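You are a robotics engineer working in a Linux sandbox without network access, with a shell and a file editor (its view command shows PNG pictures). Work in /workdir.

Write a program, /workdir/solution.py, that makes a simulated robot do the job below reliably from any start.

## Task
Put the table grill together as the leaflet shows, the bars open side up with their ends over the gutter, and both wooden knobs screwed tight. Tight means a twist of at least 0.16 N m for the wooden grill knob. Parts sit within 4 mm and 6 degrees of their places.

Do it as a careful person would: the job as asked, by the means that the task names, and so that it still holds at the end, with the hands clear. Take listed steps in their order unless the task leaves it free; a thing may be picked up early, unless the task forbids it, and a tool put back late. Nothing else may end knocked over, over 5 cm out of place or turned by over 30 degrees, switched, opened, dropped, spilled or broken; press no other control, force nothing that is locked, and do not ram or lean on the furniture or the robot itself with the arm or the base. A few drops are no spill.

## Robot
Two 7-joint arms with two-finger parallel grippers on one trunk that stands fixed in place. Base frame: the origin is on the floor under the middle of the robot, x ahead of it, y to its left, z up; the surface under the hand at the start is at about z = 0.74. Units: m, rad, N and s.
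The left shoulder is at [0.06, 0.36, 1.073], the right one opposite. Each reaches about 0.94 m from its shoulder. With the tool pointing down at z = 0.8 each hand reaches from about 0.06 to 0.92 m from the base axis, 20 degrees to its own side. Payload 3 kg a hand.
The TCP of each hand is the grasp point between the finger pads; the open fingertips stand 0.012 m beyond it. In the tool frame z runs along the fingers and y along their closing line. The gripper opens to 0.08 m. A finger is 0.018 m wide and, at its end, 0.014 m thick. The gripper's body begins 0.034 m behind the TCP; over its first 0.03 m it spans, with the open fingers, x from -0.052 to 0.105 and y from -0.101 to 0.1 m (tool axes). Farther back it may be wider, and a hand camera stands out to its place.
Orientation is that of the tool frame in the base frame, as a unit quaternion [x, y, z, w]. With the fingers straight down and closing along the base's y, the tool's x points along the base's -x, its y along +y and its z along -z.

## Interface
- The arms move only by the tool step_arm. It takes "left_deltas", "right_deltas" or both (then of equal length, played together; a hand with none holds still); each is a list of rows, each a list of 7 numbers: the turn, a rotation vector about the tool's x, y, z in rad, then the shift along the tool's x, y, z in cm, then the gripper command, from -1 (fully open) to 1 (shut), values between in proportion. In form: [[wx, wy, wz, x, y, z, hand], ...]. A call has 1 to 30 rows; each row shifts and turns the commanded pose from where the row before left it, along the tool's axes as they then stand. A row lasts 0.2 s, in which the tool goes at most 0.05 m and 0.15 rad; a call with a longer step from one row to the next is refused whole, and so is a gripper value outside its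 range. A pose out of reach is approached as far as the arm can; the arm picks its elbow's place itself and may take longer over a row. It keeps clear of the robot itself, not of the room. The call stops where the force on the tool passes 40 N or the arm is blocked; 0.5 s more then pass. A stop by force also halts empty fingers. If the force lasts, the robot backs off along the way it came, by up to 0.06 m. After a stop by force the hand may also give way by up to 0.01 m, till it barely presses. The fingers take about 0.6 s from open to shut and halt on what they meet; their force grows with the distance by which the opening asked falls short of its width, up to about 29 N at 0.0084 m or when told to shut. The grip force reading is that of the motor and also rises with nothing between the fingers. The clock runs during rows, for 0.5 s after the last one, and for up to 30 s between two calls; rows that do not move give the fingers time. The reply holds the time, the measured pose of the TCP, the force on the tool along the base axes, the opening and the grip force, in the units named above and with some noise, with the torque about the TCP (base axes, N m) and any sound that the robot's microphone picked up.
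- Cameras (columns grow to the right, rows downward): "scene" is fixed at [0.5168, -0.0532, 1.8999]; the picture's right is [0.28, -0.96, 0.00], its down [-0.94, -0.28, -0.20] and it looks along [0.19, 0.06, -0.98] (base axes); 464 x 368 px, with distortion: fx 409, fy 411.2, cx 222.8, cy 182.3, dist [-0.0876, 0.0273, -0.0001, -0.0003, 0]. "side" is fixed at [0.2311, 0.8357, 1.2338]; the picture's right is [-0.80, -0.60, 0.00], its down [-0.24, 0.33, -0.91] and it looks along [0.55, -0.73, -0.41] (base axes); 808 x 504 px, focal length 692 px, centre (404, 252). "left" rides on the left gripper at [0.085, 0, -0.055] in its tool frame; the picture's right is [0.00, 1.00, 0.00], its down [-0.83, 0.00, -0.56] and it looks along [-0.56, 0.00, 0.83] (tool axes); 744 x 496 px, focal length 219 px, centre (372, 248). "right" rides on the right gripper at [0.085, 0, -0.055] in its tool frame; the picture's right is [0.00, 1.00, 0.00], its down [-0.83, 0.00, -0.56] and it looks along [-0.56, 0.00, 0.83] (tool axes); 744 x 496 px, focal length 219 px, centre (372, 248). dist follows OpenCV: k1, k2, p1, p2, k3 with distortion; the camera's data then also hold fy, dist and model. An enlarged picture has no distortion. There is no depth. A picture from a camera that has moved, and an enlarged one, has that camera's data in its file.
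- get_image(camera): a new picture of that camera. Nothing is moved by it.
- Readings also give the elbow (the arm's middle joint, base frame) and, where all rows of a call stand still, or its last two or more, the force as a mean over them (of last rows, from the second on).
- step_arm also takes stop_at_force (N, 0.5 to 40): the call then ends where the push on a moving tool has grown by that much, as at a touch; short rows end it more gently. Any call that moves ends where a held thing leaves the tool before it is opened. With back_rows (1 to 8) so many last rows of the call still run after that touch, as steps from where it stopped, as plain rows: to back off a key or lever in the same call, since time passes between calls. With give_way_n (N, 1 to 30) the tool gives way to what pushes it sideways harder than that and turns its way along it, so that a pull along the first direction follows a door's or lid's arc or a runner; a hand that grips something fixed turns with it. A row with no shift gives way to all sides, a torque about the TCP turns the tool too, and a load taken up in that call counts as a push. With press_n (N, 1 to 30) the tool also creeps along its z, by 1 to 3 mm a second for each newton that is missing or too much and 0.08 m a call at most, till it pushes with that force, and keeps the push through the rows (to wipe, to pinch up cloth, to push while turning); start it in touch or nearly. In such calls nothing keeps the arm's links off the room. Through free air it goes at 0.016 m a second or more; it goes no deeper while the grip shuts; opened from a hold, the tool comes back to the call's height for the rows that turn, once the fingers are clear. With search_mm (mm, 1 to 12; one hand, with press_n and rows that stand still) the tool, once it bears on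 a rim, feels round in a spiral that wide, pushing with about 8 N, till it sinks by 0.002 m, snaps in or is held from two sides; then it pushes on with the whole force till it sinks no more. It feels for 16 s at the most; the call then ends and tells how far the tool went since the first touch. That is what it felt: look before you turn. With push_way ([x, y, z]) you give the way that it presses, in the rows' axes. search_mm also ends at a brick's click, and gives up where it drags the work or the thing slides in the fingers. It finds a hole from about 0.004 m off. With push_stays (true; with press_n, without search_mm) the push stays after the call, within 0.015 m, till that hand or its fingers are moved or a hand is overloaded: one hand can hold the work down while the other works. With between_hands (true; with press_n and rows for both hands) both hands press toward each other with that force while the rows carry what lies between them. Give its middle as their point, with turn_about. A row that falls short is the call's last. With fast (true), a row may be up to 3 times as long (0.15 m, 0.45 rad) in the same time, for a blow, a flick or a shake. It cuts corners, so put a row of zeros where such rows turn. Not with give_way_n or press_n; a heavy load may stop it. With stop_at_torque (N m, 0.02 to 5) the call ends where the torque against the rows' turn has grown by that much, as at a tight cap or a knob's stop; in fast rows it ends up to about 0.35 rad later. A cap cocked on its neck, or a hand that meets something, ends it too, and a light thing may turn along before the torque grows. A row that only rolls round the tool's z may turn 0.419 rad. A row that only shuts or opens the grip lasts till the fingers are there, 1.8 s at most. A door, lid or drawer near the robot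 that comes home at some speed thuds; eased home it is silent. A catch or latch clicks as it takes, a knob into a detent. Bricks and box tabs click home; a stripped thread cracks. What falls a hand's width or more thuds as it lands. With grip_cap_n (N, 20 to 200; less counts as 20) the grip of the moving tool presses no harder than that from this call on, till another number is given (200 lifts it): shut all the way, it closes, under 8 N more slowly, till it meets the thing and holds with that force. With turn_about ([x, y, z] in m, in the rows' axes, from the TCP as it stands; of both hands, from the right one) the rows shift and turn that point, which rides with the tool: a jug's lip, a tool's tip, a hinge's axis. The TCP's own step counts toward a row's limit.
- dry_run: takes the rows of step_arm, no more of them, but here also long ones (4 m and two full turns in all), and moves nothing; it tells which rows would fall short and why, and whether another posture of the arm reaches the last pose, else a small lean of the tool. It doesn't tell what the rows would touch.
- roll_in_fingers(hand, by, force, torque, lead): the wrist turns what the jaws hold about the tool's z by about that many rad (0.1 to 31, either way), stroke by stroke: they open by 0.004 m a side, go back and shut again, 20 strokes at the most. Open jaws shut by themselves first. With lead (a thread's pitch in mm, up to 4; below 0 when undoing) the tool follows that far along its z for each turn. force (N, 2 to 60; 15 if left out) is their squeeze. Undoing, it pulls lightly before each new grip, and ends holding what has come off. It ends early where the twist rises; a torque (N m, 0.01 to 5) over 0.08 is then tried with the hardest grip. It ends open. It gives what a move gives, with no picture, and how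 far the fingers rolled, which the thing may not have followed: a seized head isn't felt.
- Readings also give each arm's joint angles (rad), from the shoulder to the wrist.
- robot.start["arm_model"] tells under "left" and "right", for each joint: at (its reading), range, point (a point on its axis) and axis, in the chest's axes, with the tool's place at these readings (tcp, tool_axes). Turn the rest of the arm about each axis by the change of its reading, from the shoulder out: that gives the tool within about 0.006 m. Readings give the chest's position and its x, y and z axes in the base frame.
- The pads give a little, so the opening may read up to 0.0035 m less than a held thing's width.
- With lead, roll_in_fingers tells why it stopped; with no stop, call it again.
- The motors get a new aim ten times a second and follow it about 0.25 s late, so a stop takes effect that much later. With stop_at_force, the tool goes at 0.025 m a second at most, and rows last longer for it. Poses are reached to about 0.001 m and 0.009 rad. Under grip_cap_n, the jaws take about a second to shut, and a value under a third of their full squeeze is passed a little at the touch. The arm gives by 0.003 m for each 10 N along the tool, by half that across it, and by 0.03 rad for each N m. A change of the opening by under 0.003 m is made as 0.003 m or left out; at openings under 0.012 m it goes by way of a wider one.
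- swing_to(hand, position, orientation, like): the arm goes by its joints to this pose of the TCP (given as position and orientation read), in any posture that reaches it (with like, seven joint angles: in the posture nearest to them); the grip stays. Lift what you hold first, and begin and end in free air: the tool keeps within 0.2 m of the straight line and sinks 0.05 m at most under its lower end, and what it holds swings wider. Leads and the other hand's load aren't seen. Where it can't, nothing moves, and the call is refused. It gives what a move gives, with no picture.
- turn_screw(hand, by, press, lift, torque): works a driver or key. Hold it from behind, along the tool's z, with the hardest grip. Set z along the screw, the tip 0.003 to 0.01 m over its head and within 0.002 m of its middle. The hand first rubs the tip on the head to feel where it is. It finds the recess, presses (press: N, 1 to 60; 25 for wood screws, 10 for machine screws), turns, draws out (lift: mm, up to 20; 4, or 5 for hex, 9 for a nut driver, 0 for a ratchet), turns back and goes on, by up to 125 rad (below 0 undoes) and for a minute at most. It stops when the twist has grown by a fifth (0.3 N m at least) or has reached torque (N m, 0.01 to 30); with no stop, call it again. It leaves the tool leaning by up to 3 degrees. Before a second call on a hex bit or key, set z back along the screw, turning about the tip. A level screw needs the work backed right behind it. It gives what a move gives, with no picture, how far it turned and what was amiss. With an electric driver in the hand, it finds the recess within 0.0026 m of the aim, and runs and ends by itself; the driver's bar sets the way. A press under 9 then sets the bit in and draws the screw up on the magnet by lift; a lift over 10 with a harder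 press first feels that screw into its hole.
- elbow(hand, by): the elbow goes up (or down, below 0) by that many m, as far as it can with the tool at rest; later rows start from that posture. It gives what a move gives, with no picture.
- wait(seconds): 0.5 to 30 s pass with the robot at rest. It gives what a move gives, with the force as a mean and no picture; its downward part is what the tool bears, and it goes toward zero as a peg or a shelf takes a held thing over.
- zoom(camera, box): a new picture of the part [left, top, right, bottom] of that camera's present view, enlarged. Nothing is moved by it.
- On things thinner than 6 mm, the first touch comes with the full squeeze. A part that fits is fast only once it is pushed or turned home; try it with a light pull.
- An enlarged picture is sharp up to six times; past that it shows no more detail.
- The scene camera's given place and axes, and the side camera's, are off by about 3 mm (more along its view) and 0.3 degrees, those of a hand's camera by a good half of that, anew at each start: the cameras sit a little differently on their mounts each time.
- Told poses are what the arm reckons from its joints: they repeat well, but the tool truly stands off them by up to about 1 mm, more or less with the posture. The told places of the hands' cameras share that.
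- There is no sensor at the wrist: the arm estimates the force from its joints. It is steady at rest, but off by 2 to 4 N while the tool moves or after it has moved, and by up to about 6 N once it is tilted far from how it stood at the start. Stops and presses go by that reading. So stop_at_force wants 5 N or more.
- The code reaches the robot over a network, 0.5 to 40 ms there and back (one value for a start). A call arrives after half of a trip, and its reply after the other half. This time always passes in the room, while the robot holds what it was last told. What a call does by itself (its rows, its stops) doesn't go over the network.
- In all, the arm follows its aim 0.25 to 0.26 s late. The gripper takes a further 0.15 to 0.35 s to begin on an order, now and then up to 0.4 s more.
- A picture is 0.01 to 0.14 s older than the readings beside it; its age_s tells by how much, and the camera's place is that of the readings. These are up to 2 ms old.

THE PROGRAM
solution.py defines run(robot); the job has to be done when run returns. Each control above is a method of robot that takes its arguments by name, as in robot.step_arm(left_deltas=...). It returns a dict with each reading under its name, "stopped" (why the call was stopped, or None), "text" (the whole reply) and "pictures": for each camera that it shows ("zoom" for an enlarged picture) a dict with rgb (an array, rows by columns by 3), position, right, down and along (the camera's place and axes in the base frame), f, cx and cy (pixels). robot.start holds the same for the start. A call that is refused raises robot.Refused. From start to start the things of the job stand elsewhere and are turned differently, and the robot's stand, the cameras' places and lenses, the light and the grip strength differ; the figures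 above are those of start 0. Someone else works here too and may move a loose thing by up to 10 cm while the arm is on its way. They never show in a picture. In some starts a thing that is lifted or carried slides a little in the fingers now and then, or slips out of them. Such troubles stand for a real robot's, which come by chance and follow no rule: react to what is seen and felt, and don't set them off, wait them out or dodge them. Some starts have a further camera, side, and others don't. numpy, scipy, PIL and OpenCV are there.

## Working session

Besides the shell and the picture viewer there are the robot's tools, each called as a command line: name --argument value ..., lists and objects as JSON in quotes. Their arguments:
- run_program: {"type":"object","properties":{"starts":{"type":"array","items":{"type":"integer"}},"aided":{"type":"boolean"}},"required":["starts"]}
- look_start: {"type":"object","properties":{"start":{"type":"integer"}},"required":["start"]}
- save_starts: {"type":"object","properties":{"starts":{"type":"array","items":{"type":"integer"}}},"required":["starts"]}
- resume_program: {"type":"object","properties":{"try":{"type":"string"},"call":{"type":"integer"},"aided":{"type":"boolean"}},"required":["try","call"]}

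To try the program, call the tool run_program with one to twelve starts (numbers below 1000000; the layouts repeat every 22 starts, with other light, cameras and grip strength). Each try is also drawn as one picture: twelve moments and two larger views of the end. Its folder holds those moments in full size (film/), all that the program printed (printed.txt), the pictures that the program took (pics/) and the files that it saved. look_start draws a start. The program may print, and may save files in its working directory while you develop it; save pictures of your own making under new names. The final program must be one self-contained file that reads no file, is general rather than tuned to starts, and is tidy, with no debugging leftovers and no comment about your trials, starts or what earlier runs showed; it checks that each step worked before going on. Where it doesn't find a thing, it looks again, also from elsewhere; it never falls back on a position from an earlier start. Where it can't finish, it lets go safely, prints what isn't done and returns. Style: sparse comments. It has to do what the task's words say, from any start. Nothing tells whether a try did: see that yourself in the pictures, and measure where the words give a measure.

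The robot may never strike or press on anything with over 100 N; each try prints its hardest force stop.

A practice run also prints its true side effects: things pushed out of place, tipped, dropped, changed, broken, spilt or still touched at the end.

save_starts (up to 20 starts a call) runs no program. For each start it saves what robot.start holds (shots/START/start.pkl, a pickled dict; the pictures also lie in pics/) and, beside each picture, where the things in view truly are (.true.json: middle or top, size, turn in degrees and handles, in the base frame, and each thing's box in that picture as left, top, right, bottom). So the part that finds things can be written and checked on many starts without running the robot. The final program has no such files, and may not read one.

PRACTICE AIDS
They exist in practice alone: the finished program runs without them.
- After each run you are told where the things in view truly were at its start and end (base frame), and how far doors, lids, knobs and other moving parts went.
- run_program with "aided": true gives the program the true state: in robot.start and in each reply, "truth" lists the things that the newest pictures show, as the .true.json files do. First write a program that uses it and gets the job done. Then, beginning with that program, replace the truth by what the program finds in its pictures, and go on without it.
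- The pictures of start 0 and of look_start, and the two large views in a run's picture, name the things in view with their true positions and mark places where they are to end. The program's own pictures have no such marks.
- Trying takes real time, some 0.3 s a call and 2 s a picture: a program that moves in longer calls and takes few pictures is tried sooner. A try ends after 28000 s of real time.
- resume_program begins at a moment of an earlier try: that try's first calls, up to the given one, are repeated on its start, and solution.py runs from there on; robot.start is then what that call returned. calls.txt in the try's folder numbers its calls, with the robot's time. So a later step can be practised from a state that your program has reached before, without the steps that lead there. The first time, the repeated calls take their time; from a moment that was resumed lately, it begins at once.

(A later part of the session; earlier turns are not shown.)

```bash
        """Sets the load down where it was taken, or else on a free part of the table."""
        T = resting_place(arm, self.things, self.room)
        self.park(self.rig.other(arm))
        self.travel(arm, raised(T, 30))
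        short = self.rig.feel(arm, raised(T, -12), 5, 1.5)
        DEV.log('  put down', T[:3, 3], short)  # DEV
        self.release(arm)

    def pass_on(self, giver, twin, grasp):
        rig, taker, thing = self.rig, self.rig.other(giver), giver.load
        held, taken = inv(giver.in_hand), twin @ grasp.T
        cost, M = meeting({giver: held, taker: taken}, self.ceiling, self.body)
        if M is None:
            raise Trouble('the hands cannot meet')
        DEV.log('meeting', cost, M[:3, 3], [(a.name, (M @ T)[:3, 2], (M @ T)[:3, 0], a.posture(M @ T)) for a, T in ((giver, held), (taker, taken))])  # DEV
        taker.opening = grasp.wide
        self.park(taker)
        self.travel(giver, M @ held)
        self.travel(taker, M @ taken @ shift(z=-90))
        self.sight_load(giver, [rig.look(arm, apply(thing.T, thing.solid.corners), 25) for arm in (taker, giver)])
        T = thing.T @ taken
        rig.move({taker: [T @ shift(z=-35)]}, within=1)
        short = rig.feel(taker, T, 7, 4)
        if short < 3:
            rig.grip({taker: 0})
        DEV.log('  in', short, step_between(T, taker.T)[:3], taker.force, giver.force, taker.width)  # DEV
        if short >= 3 or not taker.holds(grasp):
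            raise Trouble('the hands did not meet')
        giver.load, thing.T = None, thing.T @ twin
        taker.take(thing, grasp)
        rig.grip({giver: giver.grasp.wide})
        rig.move({giver: [giver.T @ shift(z=-90)]}, 20)
        self.park(giver)

    def line_up(self, arm, slot):
        """Brings the load over its place as the cameras show both; gives the tool's pose for letting go."""
        rig = self.rig

        def aim():
            held = Grasp(inv(arm.in_hand), arm.grasp.width, 0, arm.grasp.gaps)
            T = give_cost(arm, slot, self.body, held, self.things)[1]
            if T is None:
                raise Trouble(f'the {slot.kind.name} cannot be put in as it is held')
            return T

        self.park(rig.other(arm))
        self.travel(arm, raised(aim(), 34))
        for _ in range(4):
            self.sight_load(arm, self.sight_body([arm, rig.other(arm), None], slot.surroundings))
            T = aim()
            far, angle = gap(arm.T, raised(T, 34))
            rig.move({arm: [raised(T, 34)]}, within=.9)
            if far < 5 and angle < 3:
                return T
        raise Trouble(f'the {slot.kind.name} does not stay put in the fingers')

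    def lower(self, arm, T, slot):
        """Lets the load down to T, hopping it round about where it meets something on the way."""
        rig, axes = self.rig, self.body.T[:3, :2]
        for offset in slot.hops:
            goal = shift(*axes @ offset) @ T
            if any(offset):
                up = raised(arm.T, 2.5)
                rig.play({arm: [up, pose((*goal[:2, 3], up[2, 3]), goal[:3, :3]), ]})
            short = rig.feel(arm, goal, 6, 1.5)
            DEV.log('  lowered', offset, short, step_between(goal, arm.T)[:3], arm.force)  # DEV
            if short < slot.slack:
                return True

    def put_in(self, arm, slot):
        rig, load, lookers = self.rig, arm.load, [arm, self.rig.other(arm)]
        for attempt in range(3):
            T = self.line_up(arm, slot)
            if attempt:
                T = shift(*self.body.T[:3, 0] * (-1) ** attempt * .8) @ T
            if self.lower(arm, T, slot):
                self.sight_load(arm, self.sight_body(lookers, slot.surroundings))
                DEV.log('  before', slot.offside(load, self.body))  # DEV
                if slot.offside(load, self.body) < 3:
                    break
            rig.move({arm: [raised(T, 34)]}, 15)
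        else:
            raise Trouble(f'the {slot.kind.name} does not go in')
        self.release(arm)
        load.T = self.body.T @ slot.nearest(load, self.body)
        load.T = raised(load.T, 8 * (slot.kind is KNOB))
        views = self.sight_body(lookers, slot.surroundings)
        settle(load, views, self.things, resting(1.5, 1, 1.5, 1.5), (1.5, 4), load.kind.merit - .08)
        DEV.log('  left', DEV.say(load), 'miss', slot.miss(load, self.body), (inv(self.body.T @ slot.T) @ load.T)[:3, 3])  # DEV
        DEV.show('left', views, [load, self.body], self.things)  # DEV
        if load.match < load.kind.merit - .22 or not slot.holds(load, self.body):
            raise Trouble(f'the {slot.kind.name} has not settled in its place')
        self.filled[slot] = load

    def tighten(self, slot):
        """Takes the knob on its stud from above and rolls it down till it is tight."""
        rig, knob = self.rig, self.filled.pop(slot)
        upright = raised(self.body.T @ slot.T, knob.place[2] - (self.body.T @ slot.T)[2, 3])
        _, arm, knob.T = min(((arm.strain(upright @ twin @ AXIAL.T) - 2 * (not arm.parked), arm, upright @ twin)
                              for arm in rig.arms for twin in KNOB.twins), key=first)
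        self.reach_round(arm, knob, AXIAL)
        rig.play({arm: [pose((*upright[:2, 3], arm.T[2, 3]), tool_down((0, 0, 0), heading(-arm.T[:3, 0]))[:3, :3])] * 2})
        for _ in range(5):
            reply = rig.call('roll_in_fingers', hand=arm.name, by=31, force=15, torque=TWIST, lead=PITCH)
            DEV.log('  rolled', step_between(upright @ AXIAL.T, arm.T)[:3], arm.force, arm.width)  # DEV
            if reply['stopped']:
                break
        for torque in DEV.torques: rig.call('roll_in_fingers', hand=arm.name, by=3, force=15, torque=torque, lead=PITCH)  # DEV
        rig.grip({arm: 50})
        rig.move({arm: [raised(arm.T, 60)]}, 20)
        knob.T = self.body.T @ slot.T
        settle(knob, self.sight_body([arm, rig.other(arm)], slot.surroundings), self.things, resting(1, 0, 2, 1.5), (1.5, 3), .4)
        DEV.log('  left', DEV.say(knob), 'miss', slot.miss(knob, self.body), (inv(self.body.T @ slot.T) @ knob.T)[:3, 3])  # DEV
        if knob.match < KNOB.merit - .2 or slot.miss(knob, self.body)[0] > 3 or 'torque' not in (reply['stopped'] or ''):
            raise Trouble('the knob has not gone down tight')
        self.filled[slot] = knob
        self.tight.add(slot)

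    # The steps

    def misgiving(self, thing, T):
        """How much speaks against taking the thing with the tool in that pose, for having failed there."""
        return sum(3 + 5 * np.exp(-np.hypot(*np.divide(gap(T, tool), (8, 15))) ** 2)
                   for place, tool in self.failed if norm(place - thing.place) < 7)

    def fetch(self, route):
        """Takes up a part for the route's slot; one that is hemmed in is slid into the open first."""
        for _ in range(3):
            parts = [part for part in self.loose if part.kind is route.kind]
            if not parts:
                raise Trouble(f'no {route.kind.name} is in sight')
            cost, take = route.best_take(parts)
            if not take or self.misgiving(take[1], LEVEL) > (1 if route.kind is BRICK else 5):
                shove = route.best_shove(parts, cost)
                if shove:
                    self.shove(*shove)
                    self.survey()
                    continue
            if take:
                DEV.log('plan', cost, take[0].name, take[1].place, take[3].T[:3, 3], take[3].T[:3, 2])  # DEV
                return self.pick(*take)
            break
        raise Trouble(f'no {route.kind.name} can be taken')

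    def fill(self, slot):
        DEV.log('== fill', slot.kind.name, slot.T[:3, 3])  # DEV
        route = Route(self, slot)
        for part in self.loose:
            if part.kind is slot.kind and slot.holds(part, self.body):
                self.filled[slot] = part
                return
        if not self.carrier:
            self.fetch(route)
        for passes in (2, 1):
            step = route.onward(self.carrier, self.carrier.grasp, passes)[1]
            if step:
                self.pass_on(self.carrier, *step)
        self.put_in(self.carrier, slot)

    def work(self):
        self.survey()
        for step in STEPS:
            slots = [slot for slot in step if slot not in (self.tight if slot.kind is KNOB else self.filled)]
            if slots and not self.carrier:
                self.bring_body()
            for slot in sorted(slots, key=lambda slot: apply(self.body.T, slot.T[:3, 3])[1]):
                if slot not in self.filled:
                    self.fill(slot)
                if slot.kind is KNOB:
                    self.tighten(slot)
        for arm in self.rig.arms:
            self.park(arm)


def run(robot):
    job, setbacks = Job(robot), collections.Counter()
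    while True:
        done = len(job.filled) + len(job.tight)
        try:
            if setbacks:
                job.withdraw()
            if job.carrier and setbacks[done] >= 2:
                job.put_down(job.carrier)
            return job.work()
        except Trouble as trouble:
            print(trouble)
            DEV.log('!!!!!!!! TROUBLE', trouble)  # DEV
            setbacks[len(job.filled) + len(job.tight)] += 1
            if max(setbacks.values()) > 5:
                return
E
python3 - <<'E'
p='/workdir/src/00_head.py'; s=open(p).read()
s=s.replace("import copy\n","import collections\nimport copy\n").replace("TABLE = 740\n","TABLE = 740\nSWING_HEIGHT = TABLE + 270\nTWIST, PITCH = .28, 1.25\n")
open(p,'w').write(s)
p='/workdir/src/05_dev.py'; s=open(p).read()
s=s.replace("first_step = 0;","torques = [];")
open(p,'w').write(s)

p='/workdir/src/10_shapes.py'; s=open(p).read()
a=s.index("class Kind:")
s=s[:a]+'''class Kind:
    """twins: turns that leave it the same; rests: ways it can lie, the usual first; tint: see likeness();
    merit: how well a picture has to match for the thing to be taken as there."""

    def __init__(self, name, solid, count, twins, rests, tint, merit):
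        self.name, self.solid, self.count, self.twins, self.tint, self.merit = name, solid, count, twins, tint, merit
        self.rests = [shift(z=-apply(R, solid.corners)[:, 2].min()) @ R for R in rests]


LEVEL = np.eye(4)
END_FOR_END = [LEVEL, turn('z', 180)]
TABLE_TINT, STEEL_TINT = (0, 0, .035), (.09, -.01, .05)
BODY = Kind('body', Solid(body_pieces(), 6), 1, [LEVEL], [LEVEL], (.065, .045, .05), .3)
BRICK = Kind('brick', Solid([box((-55, 55), (-22.5, 22.5), (-12.5, 12.5))], 3), 4,
             END_FOR_END + [turn('x', 180), turn('y', 180)], [LEVEL, turn('x', 90)], (.56, -.28, .09), .5)
BEARER = Kind('bearer', Solid(bearer_pieces(), 3), 2, END_FOR_END, [LEVEL, turn('x', 90)], (.11, -.03, .06), .5)
GUTTER = Kind('gutter', Solid(gutter_pieces(), 3), 1, END_FOR_END,
              [LEVEL, turn('x', 90), turn('x', 180)], STEEL_TINT, .42)
BAR = Kind('bar', Solid(bar_pieces(), 3), 6, END_FOR_END, [LEVEL, turn('x', 38.7), turn('x', 180)], STEEL_TINT, .48)
KNOB = Kind('knob', Solid(knob_pieces(), 2.5, crease=.6), 2, [turn('x', a) for a in range(0, 360, 15)],
            [LEVEL, turn('y', -90), turn('y', 90)], (.41, -.3, .075), .46)
PARTS = [BRICK, BEARER, GUTTER, BAR, KNOB]
OUTLINE = BODY.solid.points[::20]
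'''
open(p,'w').write(s)

p='/workdir/src/20_vision.py'; s=open(p).read()
s=s.replace("        self.match = 0\n","        self.match, self.merit, self.origin = 0, 0, T\n")
open(p,'w').write(s)

p='/workdir/src/30_robot.py'; s=open(p).read()
s=s.replace("        self.opening, self.load, self.in_hand, self.grasp = 80, None, None, None\n","        self.opening, self.parked, self.load, self.in_hand, self.grasp = 80, False, None, None, None\n")
s=s.replace("""    def posture(self, T):""","""    def holds(self, grasp):
        return self.opening == 0 and max(.6, grasp.width - 4) < self.width < grasp.width + 2.5

    def take(self, thing, grasp):
        \"\"\"The jaws centre and square what they shut on; for the rest it stays as it was seen.\"\"\"
        slack = step_between(inv(grasp.T), inv(self.T) @ thing.T) * (1, 0, 1, 0, 1, 0)
        self.load, self.in_hand, self.grasp = thing, nudged(inv(grasp.T), slack), grasp

    def overhead(self, T):
        \"\"\"A pose over that one from which the arm can swing freely.\"\"\"
        out = (T[:3, 3] - self.shoulder) * (1, 1, 0)
        place = self.shoulder + unit(out) * min(norm(out), 720)
        return pose((*place[:2], max(T[2, 3], SWING_HEIGHT)), T[:3, :3])

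    def posture(self, T):""")
a=s.index("    def play(self"); b=s.index("    def feel(self")
s=s[:a]+'''    def play(self, paths, **options):
        """Takes the hands along their paths together; tells why they were stopped, if they were."""
        count = max(map(len, paths.values()))
        paths = {arm: path + path[-1:] * (count - len(path)) for arm, path in paths.items()}
        for first in range(0, count, 30):
            rows = {f'{arm.name}_deltas': arm.rows(path[first:first + 30]) for arm, path in paths.items()}
            reply = self.call('step_arm', **rows, **options)
            if reply['stopped']:
                return reply['stopped']

    def reaches(self, arm, goals):
        path = arm.through(goals)
        rows = arm.rows(path[::-(len(path) // 30 + 1)][::-1])
        reply = self.call('dry_run', **{f'{arm.name}_deltas': rows})
        if 'fall short' in reply['text']: DEV.log('   dry', reply['text'][-400:], arm.joints)  # DEV
        return 'fall short' not in reply['text']

    def swing(self, arm, T):
        """Goes by the joints, which puts the elbow up and unwinds the wrist; does nothing where that is refused."""
        _, twist, roll = arm.posture(T)
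        like = (-arm.side * heading(T[:3, 3] - arm.shoulder), 10, 0, 110, -arm.side * twist, 60, arm.side * roll)
        try:
            reply = self.call('swing_to', hand=arm.name, position=(T[:3, 3] / 1000).tolist(), like=np.radians(like).tolist(),
                              orientation=Rotation.from_matrix(T[:3, :3]).as_quat().tolist())
        except Trouble as trouble:
            DEV.log('   swing', trouble)  # DEV
            return
        DEV.log('   swung', arm.name, gap(arm.T, T), arm.joints)  # DEV
        if reply['stopped']:
            raise Trouble(reply['stopped'])

    def move(self, ways, speed=45, within=6):
        """Takes each hand through its poses in free air, and corrects it till it is that near the last."""
        paths = {arm: arm.through(goals, speed) + goals[-1:] for arm, goals in ways.items()}
        for _ in range(3):
            stopped = self.play(paths)
            if stopped:
                raise Trouble(stopped)
            misses = {arm: np.hypot(*np.multiply(gap(arm.T, goals[-1]), (1, 1.5))) for arm, goals in ways.items()}
            paths = {arm: arm.through(ways[arm][-1:]) + ways[arm][-1:] for arm in ways if misses[arm] > within}
            if not paths or max(misses.values()) > 30:
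                break
        for arm in paths: misses[arm] > 6 and DEV.log('   missed', arm.name, step_between(ways[arm][-1], arm.T) * (1, 1, 1, 57, 57, 57), ways[arm][-1][:3].T.ravel(), arm.posture(ways[arm][-1]), arm.force, arm.joints, arm.elbow, self.call('dry_run', **{arm.name + '_deltas': arm.rows(ways[arm][-1:])})['text'][-300:])  # DEV
        if max(misses.values()) > 6:
            raise Trouble('a hand did not get to its place')

'''+s[b:]
open(p,'w').write(s)

p='/workdir/src/40_bench.py'; s=open(p).read()
s=s.replace("def find_body(scene, views, before=None):","def find_body(scene, views, before=None, contents=()):")
s=s.replace("gap(body.T, before.T)[1] if before else brightness(body))","gap(body.T, before.T)[1] if contents else brightness(body))")
s=s.replace("    scene.doubt, bodies = spread(0, 0), []\n","""    def inside(body):
        return [Thing(thing.kind, body.T @ inv(before.T) @ thing.T) for thing in contents]

    scene.doubt, bodies = spread(0, 0), []
""")
s=s.replace("scan(BODY, LEVEL, TABLE, 2)","scan(BODY, LEVEL, TABLE, 4 if contents else 2)")
s=s.replace("grope(body, [scene], resting(4, 1.2), tries=500)\n        fit({body: resting(3, 1, 5)}, [scene])","grope(body, [scene], resting(4, 1.2), inside(body), 500)\n        fit({body: resting(3, 1, 5)}, [scene], inside(body))")
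s=s.replace("    grope(body, views, resting(6, .4, 4))\n    fit({body: resting(5, 1, 5)}, views)","    grope(body, views, resting(6, .4, 4), inside(body))\n    fit({body: resting(5, 1, 5)}, views, inside(body))")
s=s.replace("fit({body: resting(3, 1, 3)}, views + [scene])","fit({body: resting(3, 1, 3)}, views + [scene], inside(body))")
a=s.index("def find_parts("); b=s.index("    for rests, tilt in")
s=s[:a]+'''def find_parts(views, known, earlier=()):
    """Adds to the known things the parts that the views show, sought first where they were seen earlier."""
    for view in views:
        view.doubt = spread(0, 0)
    plan = Plan(views[0], TABLE_LOW, TABLE_HIGH, TABLE + 32, 2)
    guesses, tried = [judge(thing.kind, thing.T, views, known) for thing in earlier], {kind: [] for kind in PARTS}

    def likeliest():
        found = list(known)
        for guess in sorted(guesses, key=lambda guess: guess.kind.merit - guess.merit):
            wanted = sum(thing.kind is guess.kind for thing in found) < guess.kind.count
            if wanted and guess.merit > guess.kind.merit and not any(overlap(guess, thing) for thing in found):
                found.append(guess)
        return found

'''+s[b:]
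a=s.index("        found = list(known)\n        for guess in sorted(guesses, key=lambda guess: guess.kind.merit - guess.merit):\n            DEV"); b=s.index("class Room:")
s=s[:a]+"    return likeliest()\n\n\n"+s[b:]
s=s.replace("sure = [thing for thing in found if thing in known","sure = [thing for thing in likeliest() if thing in known").replace("        for kind in kinds:","        for kind in PARTS:")
s=s.replace("from all that stands there but the body.","from all that stands there but the things of the job.")
s=s.replace("    def __init__(self, scene, body):\n","    def __init__(self, scene, things):\n")
a=s.index("        back = inv(body.T)\n        hidden"); b=s.index("        free = cv2.medianBlur")
s=s[:a]+'''        hidden = (abs(apply(inv(things[0].T), points)[:, :2]) < (149, 94)).all(1)
        for thing in things:
            if bottom(thing.solid, thing.T) < TABLE + 4 or thing.place[2] > TABLE + 45:
                back = inv(thing.T)
                hidden |= thing.solid.hides(apply(back, scene.eye), apply(back, points), 6)
        hidden = hidden.reshape(size).T
'''+s[b:]
s=s.replace("def clearance(","def bottom(solid, T):\n    return apply(T, solid.corners)[:, 2].min()\n\n\ndef clearance(",1)
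open(p,'w').write(s)

p='/workdir/src/50_plan.py'; s=open(p).read()
s=s.replace("def bottom(solid, T):\n    return apply(T, solid.corners)[:, 2].min()\n\n\n","")
s=s.replace("""           for tip in tips for grasp in grasps(BODY, 3, tip * (1, sign, 1), 0, (0, 12, 24), side)],
""","""           for tip in tips for grasp in grasps(BODY, 3, tip * (1, sign, 1), 0, (0, 12, 24), side, [(8.5, 8.5)])]
    + [grasp for u in (-162, 162) for grasp in grasps(BODY, 40, (u, 0, 51), 2, (0, 12))],
""")
s=s.replace("GRASPS = {","AXIAL = grasps(KNOB, 32, (0, 0, 2), 0, (0,), turn('y', -90))[0]\nGRASPS = {")
a=s.index("    KNOB: (grasps(KNOB, 24"); b=s.index("class Slot:")
s=s[:a]+'''    # A lying knob taken aslant from its head's side can be stood on its stud by the same hand.
    KNOB: ([Grasp(tool_down((12, 0, 2), 0, -pitch), 32, cost, SNUG) for pitch, cost in ((45, 0), (40, .3), (35, .6))]
           + grasps(KNOB, 24, (-17, 0, -12), 0, (0, 15)) + grasps(KNOB, 32, (11, 0, -12), 0, (0, 15))
           + grasps(KNOB, 52, (0, 0, -10), 2, (0,), turn('z', 90)) + [AXIAL]
           + grasps(KNOB, 24, (0, 0, 8), 1, (0, 30), turn('y', 90))),
}


'''+s[b:]
a=s.index("    def miss(self"); b=s.index("STEPS = [")
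s=s[:a]+'''        self.surroundings = np.r_[apply(T, kind.solid.corners), apply(raised(T, 40), kind.solid.corners)]
        if kind is not KNOB:
            self.surroundings = np.r_[self.surroundings, box((-145, 145), (-90, 90), (20, 82))]
        self.slack = 11 if kind is KNOB else 4.5
        self.hops = [(0, 0)] + [(size * u, size * v) for size in (1, 1.8) for u, v in ((1, 0), (-1, 0), (0, 1), (0, -1))]

    def nearest(self, thing, body):
        """Of the part's like poses in this place, the one nearest to the thing's."""
        return min((self.T @ twin for twin in self.kind.twins), key=lambda T: gap(body.T @ T, thing.T)[1])

    def miss(self, thing, body):
        """How far, and by what angle, the thing is off this place."""
        between = inv(body.T @ self.nearest(thing, body)) @ thing.T
        if self.kind is KNOB:
            return norm(between[:3, 3]), np.degrees(np.arccos(min(1, between[0, 0])))
        return gap(between, LEVEL)

    def offside(self, thing, body):
        """How far the ends of a part that is still held are from where they can drop into place."""
        ends = box((thing.solid.low[0], thing.solid.high[0]), [0], [0])
        off = apply(thing.T, ends) - apply(body.T @ self.nearest(thing, body), ends)
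        return max(norm(off[:, :2], axis=1).max() - 1.5 - 2 * (self.kind is BRICK), off[:, 2].max() - self.slack,
                   np.ptp(off[:, 2]) - 3 if self.kind is not KNOB else 0)

    def holds(self, thing, body):
        """Whether the part sits here; a knob need only be on its stud."""
        far, angle = self.miss(thing, body)
        return far < 12 and angle < 12 if self.kind is KNOB else far < 3.3 and angle < 4.8


'''+s[b:]
s=s.replace("def raised(T, height):\n    return shift(z=height) @ T\n\n\n","")
s=s.replace("T[2, 2] < -.75 else np.inf","T[2, 2] < -.54 else np.inf")
s=s.replace("job.misgiving(lying @ twin @ grasp.T)","job.misgiving(thing, lying @ twin @ grasp.T)")
a=s.index("            if best[1]:\n"); b=s.index("def footing")
s=s[:a]+'''            if best[1]:
                break
        return best

    def best_shove(self, things, limit):
        """A short slide that makes one of the things cheaper to take than limit: (arm, tool pose, shift)."""
        job, best = self.job, (limit, None)
        for thing, length, angle in itertools.product(things, (15, 35, 65), range(0, 360, 45)):
            lying, others = thing.T, [other for other in job.things if other is not thing]
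            move = length * turn('z', heading(lying[:3, 0]) + angle)[:3, 0]
            way = [shift(*share * move) @ lying for share in (0, .25, .5, .75, 1)]
            rooms = [clearance(thing.solid, T, others, 3) for T in way]
            if bottom(thing.solid, lying) < TABLE + 4:
                rooms = [min(room, job.room.around(apply(T, thing.solid.spots)).min()) for room, T in zip(rooms, way)]
            if min(rooms) > rooms[0] - 1:
                thing.T = way[-1]
                cost, thing.T = self.best_take([thing])[0] + 1 + length / 12, lying
                if cost < best[0]:
                    strain, arm, T = fingertip_on(job.rig.arms, thing, move, others, job.ground)
                    best = min(best, (cost + strain / 10, (arm, T, move)), key=first)
        DEV.log('shove', limit, best[0], best[1] and (best[1][0].name, best[1][1][:3].T.ravel(), best[1][2]))  # DEV
        return best[1]


def fingertip_on(arms, thing, move, others, ground):
    """The cost, arm and tool pose for pressing on the middle of a thing, in order to slide it by move."""
    points = apply(thing.T, thing.solid.points)
    top = points[np.argsort(norm(points[:, :2] - thing.place[:2], axis=1))[:len(points) // 3], 2].max()
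    options = []
    for arm, yaw, pitch in itertools.product(arms, range(0, 360, 30), (0, -15, 15, -30, 30)):
        T = tool_down((*thing.place[:2], top + abs(pitch) / 7), yaw, pitch) @ shift(z=-12)
        cost = abs(pitch) / 12 + max(pose_cost(arm, end) + overhang(end, ground) / 8 for end in (T, shift(*move) @ T))
        if cost < np.inf:
            cost += tightness(min(hand_room(end, 2, others, TABLE) for end in (T, shift(*move) @ T)))
        options.append((cost, arm, T))
    return min(options, key=first)


def resting_place(arm, things, room):
    """The tool's pose for setting its load down: where it was taken, or else on the nearest free spot."""
    load, spots = arm.load, grid((580, -560), (860, 560), 20, TABLE)
    spots = spots[room.around(spots) > 20]
    places = [load.origin] + [shift(*spot) @ turn('z', yaw) @ rest for yaw in range(0, 360, 30) for rest in load.kind.rests
                              for spot in spots[np.argsort(norm(spots - load.place, axis=1))]]
    for P in sorted(places, key=lambda P: (P is not load.origin) * norm(P[:3, 3] - load.place)):
        T = P @ inv(arm.in_hand)
        free = P is load.origin or room.around(apply(P, load.solid.spots[:100])).min() > 8
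        if (free and pose_cost(arm, T) < 6 and clearance(load.solid, P, things, 25) > (24 if P is not load.origin else 0)
                and hand_room(T, arm.grasp.release, things, bottom(load.solid, P)) > -.3):
            return T
    raise Trouble(f'there is nowhere to put the {load.kind.name} down')


'''+s[b:]
s=s.replace("""            # Beyond the ground that the parts stand on there may be taller things.
            overhang = max(0, (apply(T, box([0], (-101, 101), [-34]))[:, :2] @ ground[:, :2].T + ground[:, 2]).max())
            cost = base + abs(a - b) / 40 + overhang / (8 if thing.kind is BRICK else 80)
""","""            cost = base + abs(a - b) / 40 + overhang(T, ground) / (8 if thing.kind is BRICK else 80)
""")
s=s.replace("def take_cost(",'''def overhang(T, ground):
    """How far the palm reaches beyond the ground that the parts stood on, where there may be taller things."""
    return max(0, (apply(T, box([0], (-101, 101), [-34]))[:, :2] @ ground[:, :2].T + ground[:, 2]).max())


def take_cost(''')
s=s.replace("hand_room(way[0] @ grasp.T, 20, things, TABLE)","hand_room(way[0] @ grasp.T, grasp.wide, things, TABLE)")
s=s.replace("""            return left, right
""","""            return dict(zip(arms, (left, right)))
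    return {}
""")
open(p,'w').write(s)
p='/workdir/src/00_head.py'; s=open(p).read()
s=s.replace("def turn(axis","def raised(T, height):\n    return shift(z=height) @ T\n\n\ndef turn(axis")
open(p,'w').write(s)
E
cat > dev/t_plan.py <<'E'
from off import *
class R:
    def __init__(s,n): s.start=pickle.load(open(f'../shots/{n}/start.pkl','rb'))
DEV.log=lambda *a: a[0]=='shove' and print('   ',*map(DEV.fmt,a))
for n in map(int,sys.argv[1:]):
    V=load(n); sc=V['scene']; hv=[V[k] for k in ('watchl','watchr','topl','topr','midl','midr')]
    b=find_body(sc,hv); balance_white(sc,[b]); job=Job(R(n)); job.body=b
    job.parts=[t for t in DEV.true_things() if t.kind is not BODY]; T0=time.time(); out=[]; job.room=room=Room(sc,job.things)
    for t in job.parts:
        if t.kind is KNOB and abs(t.T[2,0])<.5 : t.T=t.T
    job.ground=ConvexHull(np.vstack([apply(t.T,t.solid.corners)[:,:2] for t in job.things])).equations
    for k,step in enumerate(STEPS):
        T=station(job.rig.arms,b,room,job.loose)
        if T is not b.T: out.append('(%d,%d %s)'%(*T[:2,3],'ok' if wall_grips(job.rig.arms,body_way(b,T,room,job.loose),job.parts) else 'NOGRIP')); job.shift_body(T)
        out.append('|')
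        for slot in sorted(step, key=lambda slot: apply(job.body.T, slot.T[:3, 3])[1]):
            loose=[p for p in job.loose if p.kind is slot.kind]; route=Route(job,slot)
            cost,take=route.best_take(loose)
            out.append('%s%.0f%s'%(take[0].name[0],cost,'*'*bool(route.onward(take[0],take[3],2)[1])) if take else 'NONE')
            if not take: route.best_shove(loose,cost)
            th=take[1] if take else loose[0]; th.T=b.T@slot.T; job.filled[slot]=th
    print(n,*out,'%.0fs'%(time.time()-T0))
E
python3 dev/build.py; cd dev; (timeout 550 python3 t_plan.py 0 1 2 3 4 7 8 > o1.txt 2>&1 &) ; timeout 550 python3 t_plan.py 9 11 12 14 16 17 20 2>&1 | cut -c1-220; sleep 5; cut -c1-220 o1.txt
```

```text
9 (650,0 ok) | r7 r7 | r12 r12 | r2 r2 | r2 | l2 l3 l3 l3 l3 l3 | l11* l13* 17s
11 (630,-60 ok) | r7 r9 | r12 r13 | r2 r2 | r2 | l2 l3 l3 l3 l3 l3 | r2 l11* 14s
12 (680,-10 ok) | r7 r7 | r11 r12 | r2 r2 | r2 | l2 l3 l3 l3 l3 l3 | l5 l18* 16s
14 (660,0 ok) | r7 r8 | r11 r13 | r2 r2 (650,-40 ok) | r2 | l3 l3 l3 l3 l4 l4 | l12* l5 15s
    shove inf 11.22 (right [  -0.75   -0.43   -0.5    -0.5     0.87    0.      0.43    0.25   -0.87  890.8  -266.    779.18] [-58.42  28.49   0.  ])
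16 (620,-100 ok) | r7 r13 | r12 NONE | r2 r2 | r2 | l2 l3 l3 l3 l3 l3 | r7 l11* 12s
17 (670,-20 ok) | r7 r8 | r11 r13 | r2 r2 | r2 | l2 l3 l3 l3 l4 l3 | l6 l5 8s
    shove inf 3.82 (right [  -1.    0.   -0.    0.    1.    0.    0.    0.   -1.  743. -349.  793.] [ 0. 15.  0.])
20 (640,-50 ok) | r5 r6 | r12 r12 | r2 NONE | r2 | l2 l2 l2 l3 l3 l3 | l6 l11* 12s
0 (640,50 ok) | r6 r7 | r12 r12 | r2 r2 | r2 | l2 l3 l3 l3 l3 l3 | l11* l4 13s
1 (670,20 ok) | r7 r8 | r11 r13 | r2 r2 | r2 | l2 l3 l3 l4 l4 l5 | l3 l3 10s
2 (620,70 ok) | r7 r7 | r11 r12 | r1 r2 | r2 | l2 l2 l2 l2 l3 l4 | l11* l5 11s
3 (650,-40 ok) | r7 r7 | r12 r12 | r2 r2 | r2 | l2 l3 l3 l3 l3 l3 | r7 l4 13s
4 (630,-70 ok) | r7 r7 | r12 r13 | r2 r2 | r2 | l2 l3 l3 l3 l2 l4 | l4 l4 9s
7 (660,10 ok) | r7 r8 | r11 r13 | r2 r1 | r4 | l2 l3 l3 l3 l4 l3 | l7 l6 10s
8 (640,-50 ok) | r7 r7 | r12 r12 | r2 r2 | r2 | l2 l3 l3 l3 l3 l3 | l12* l1 12s
```

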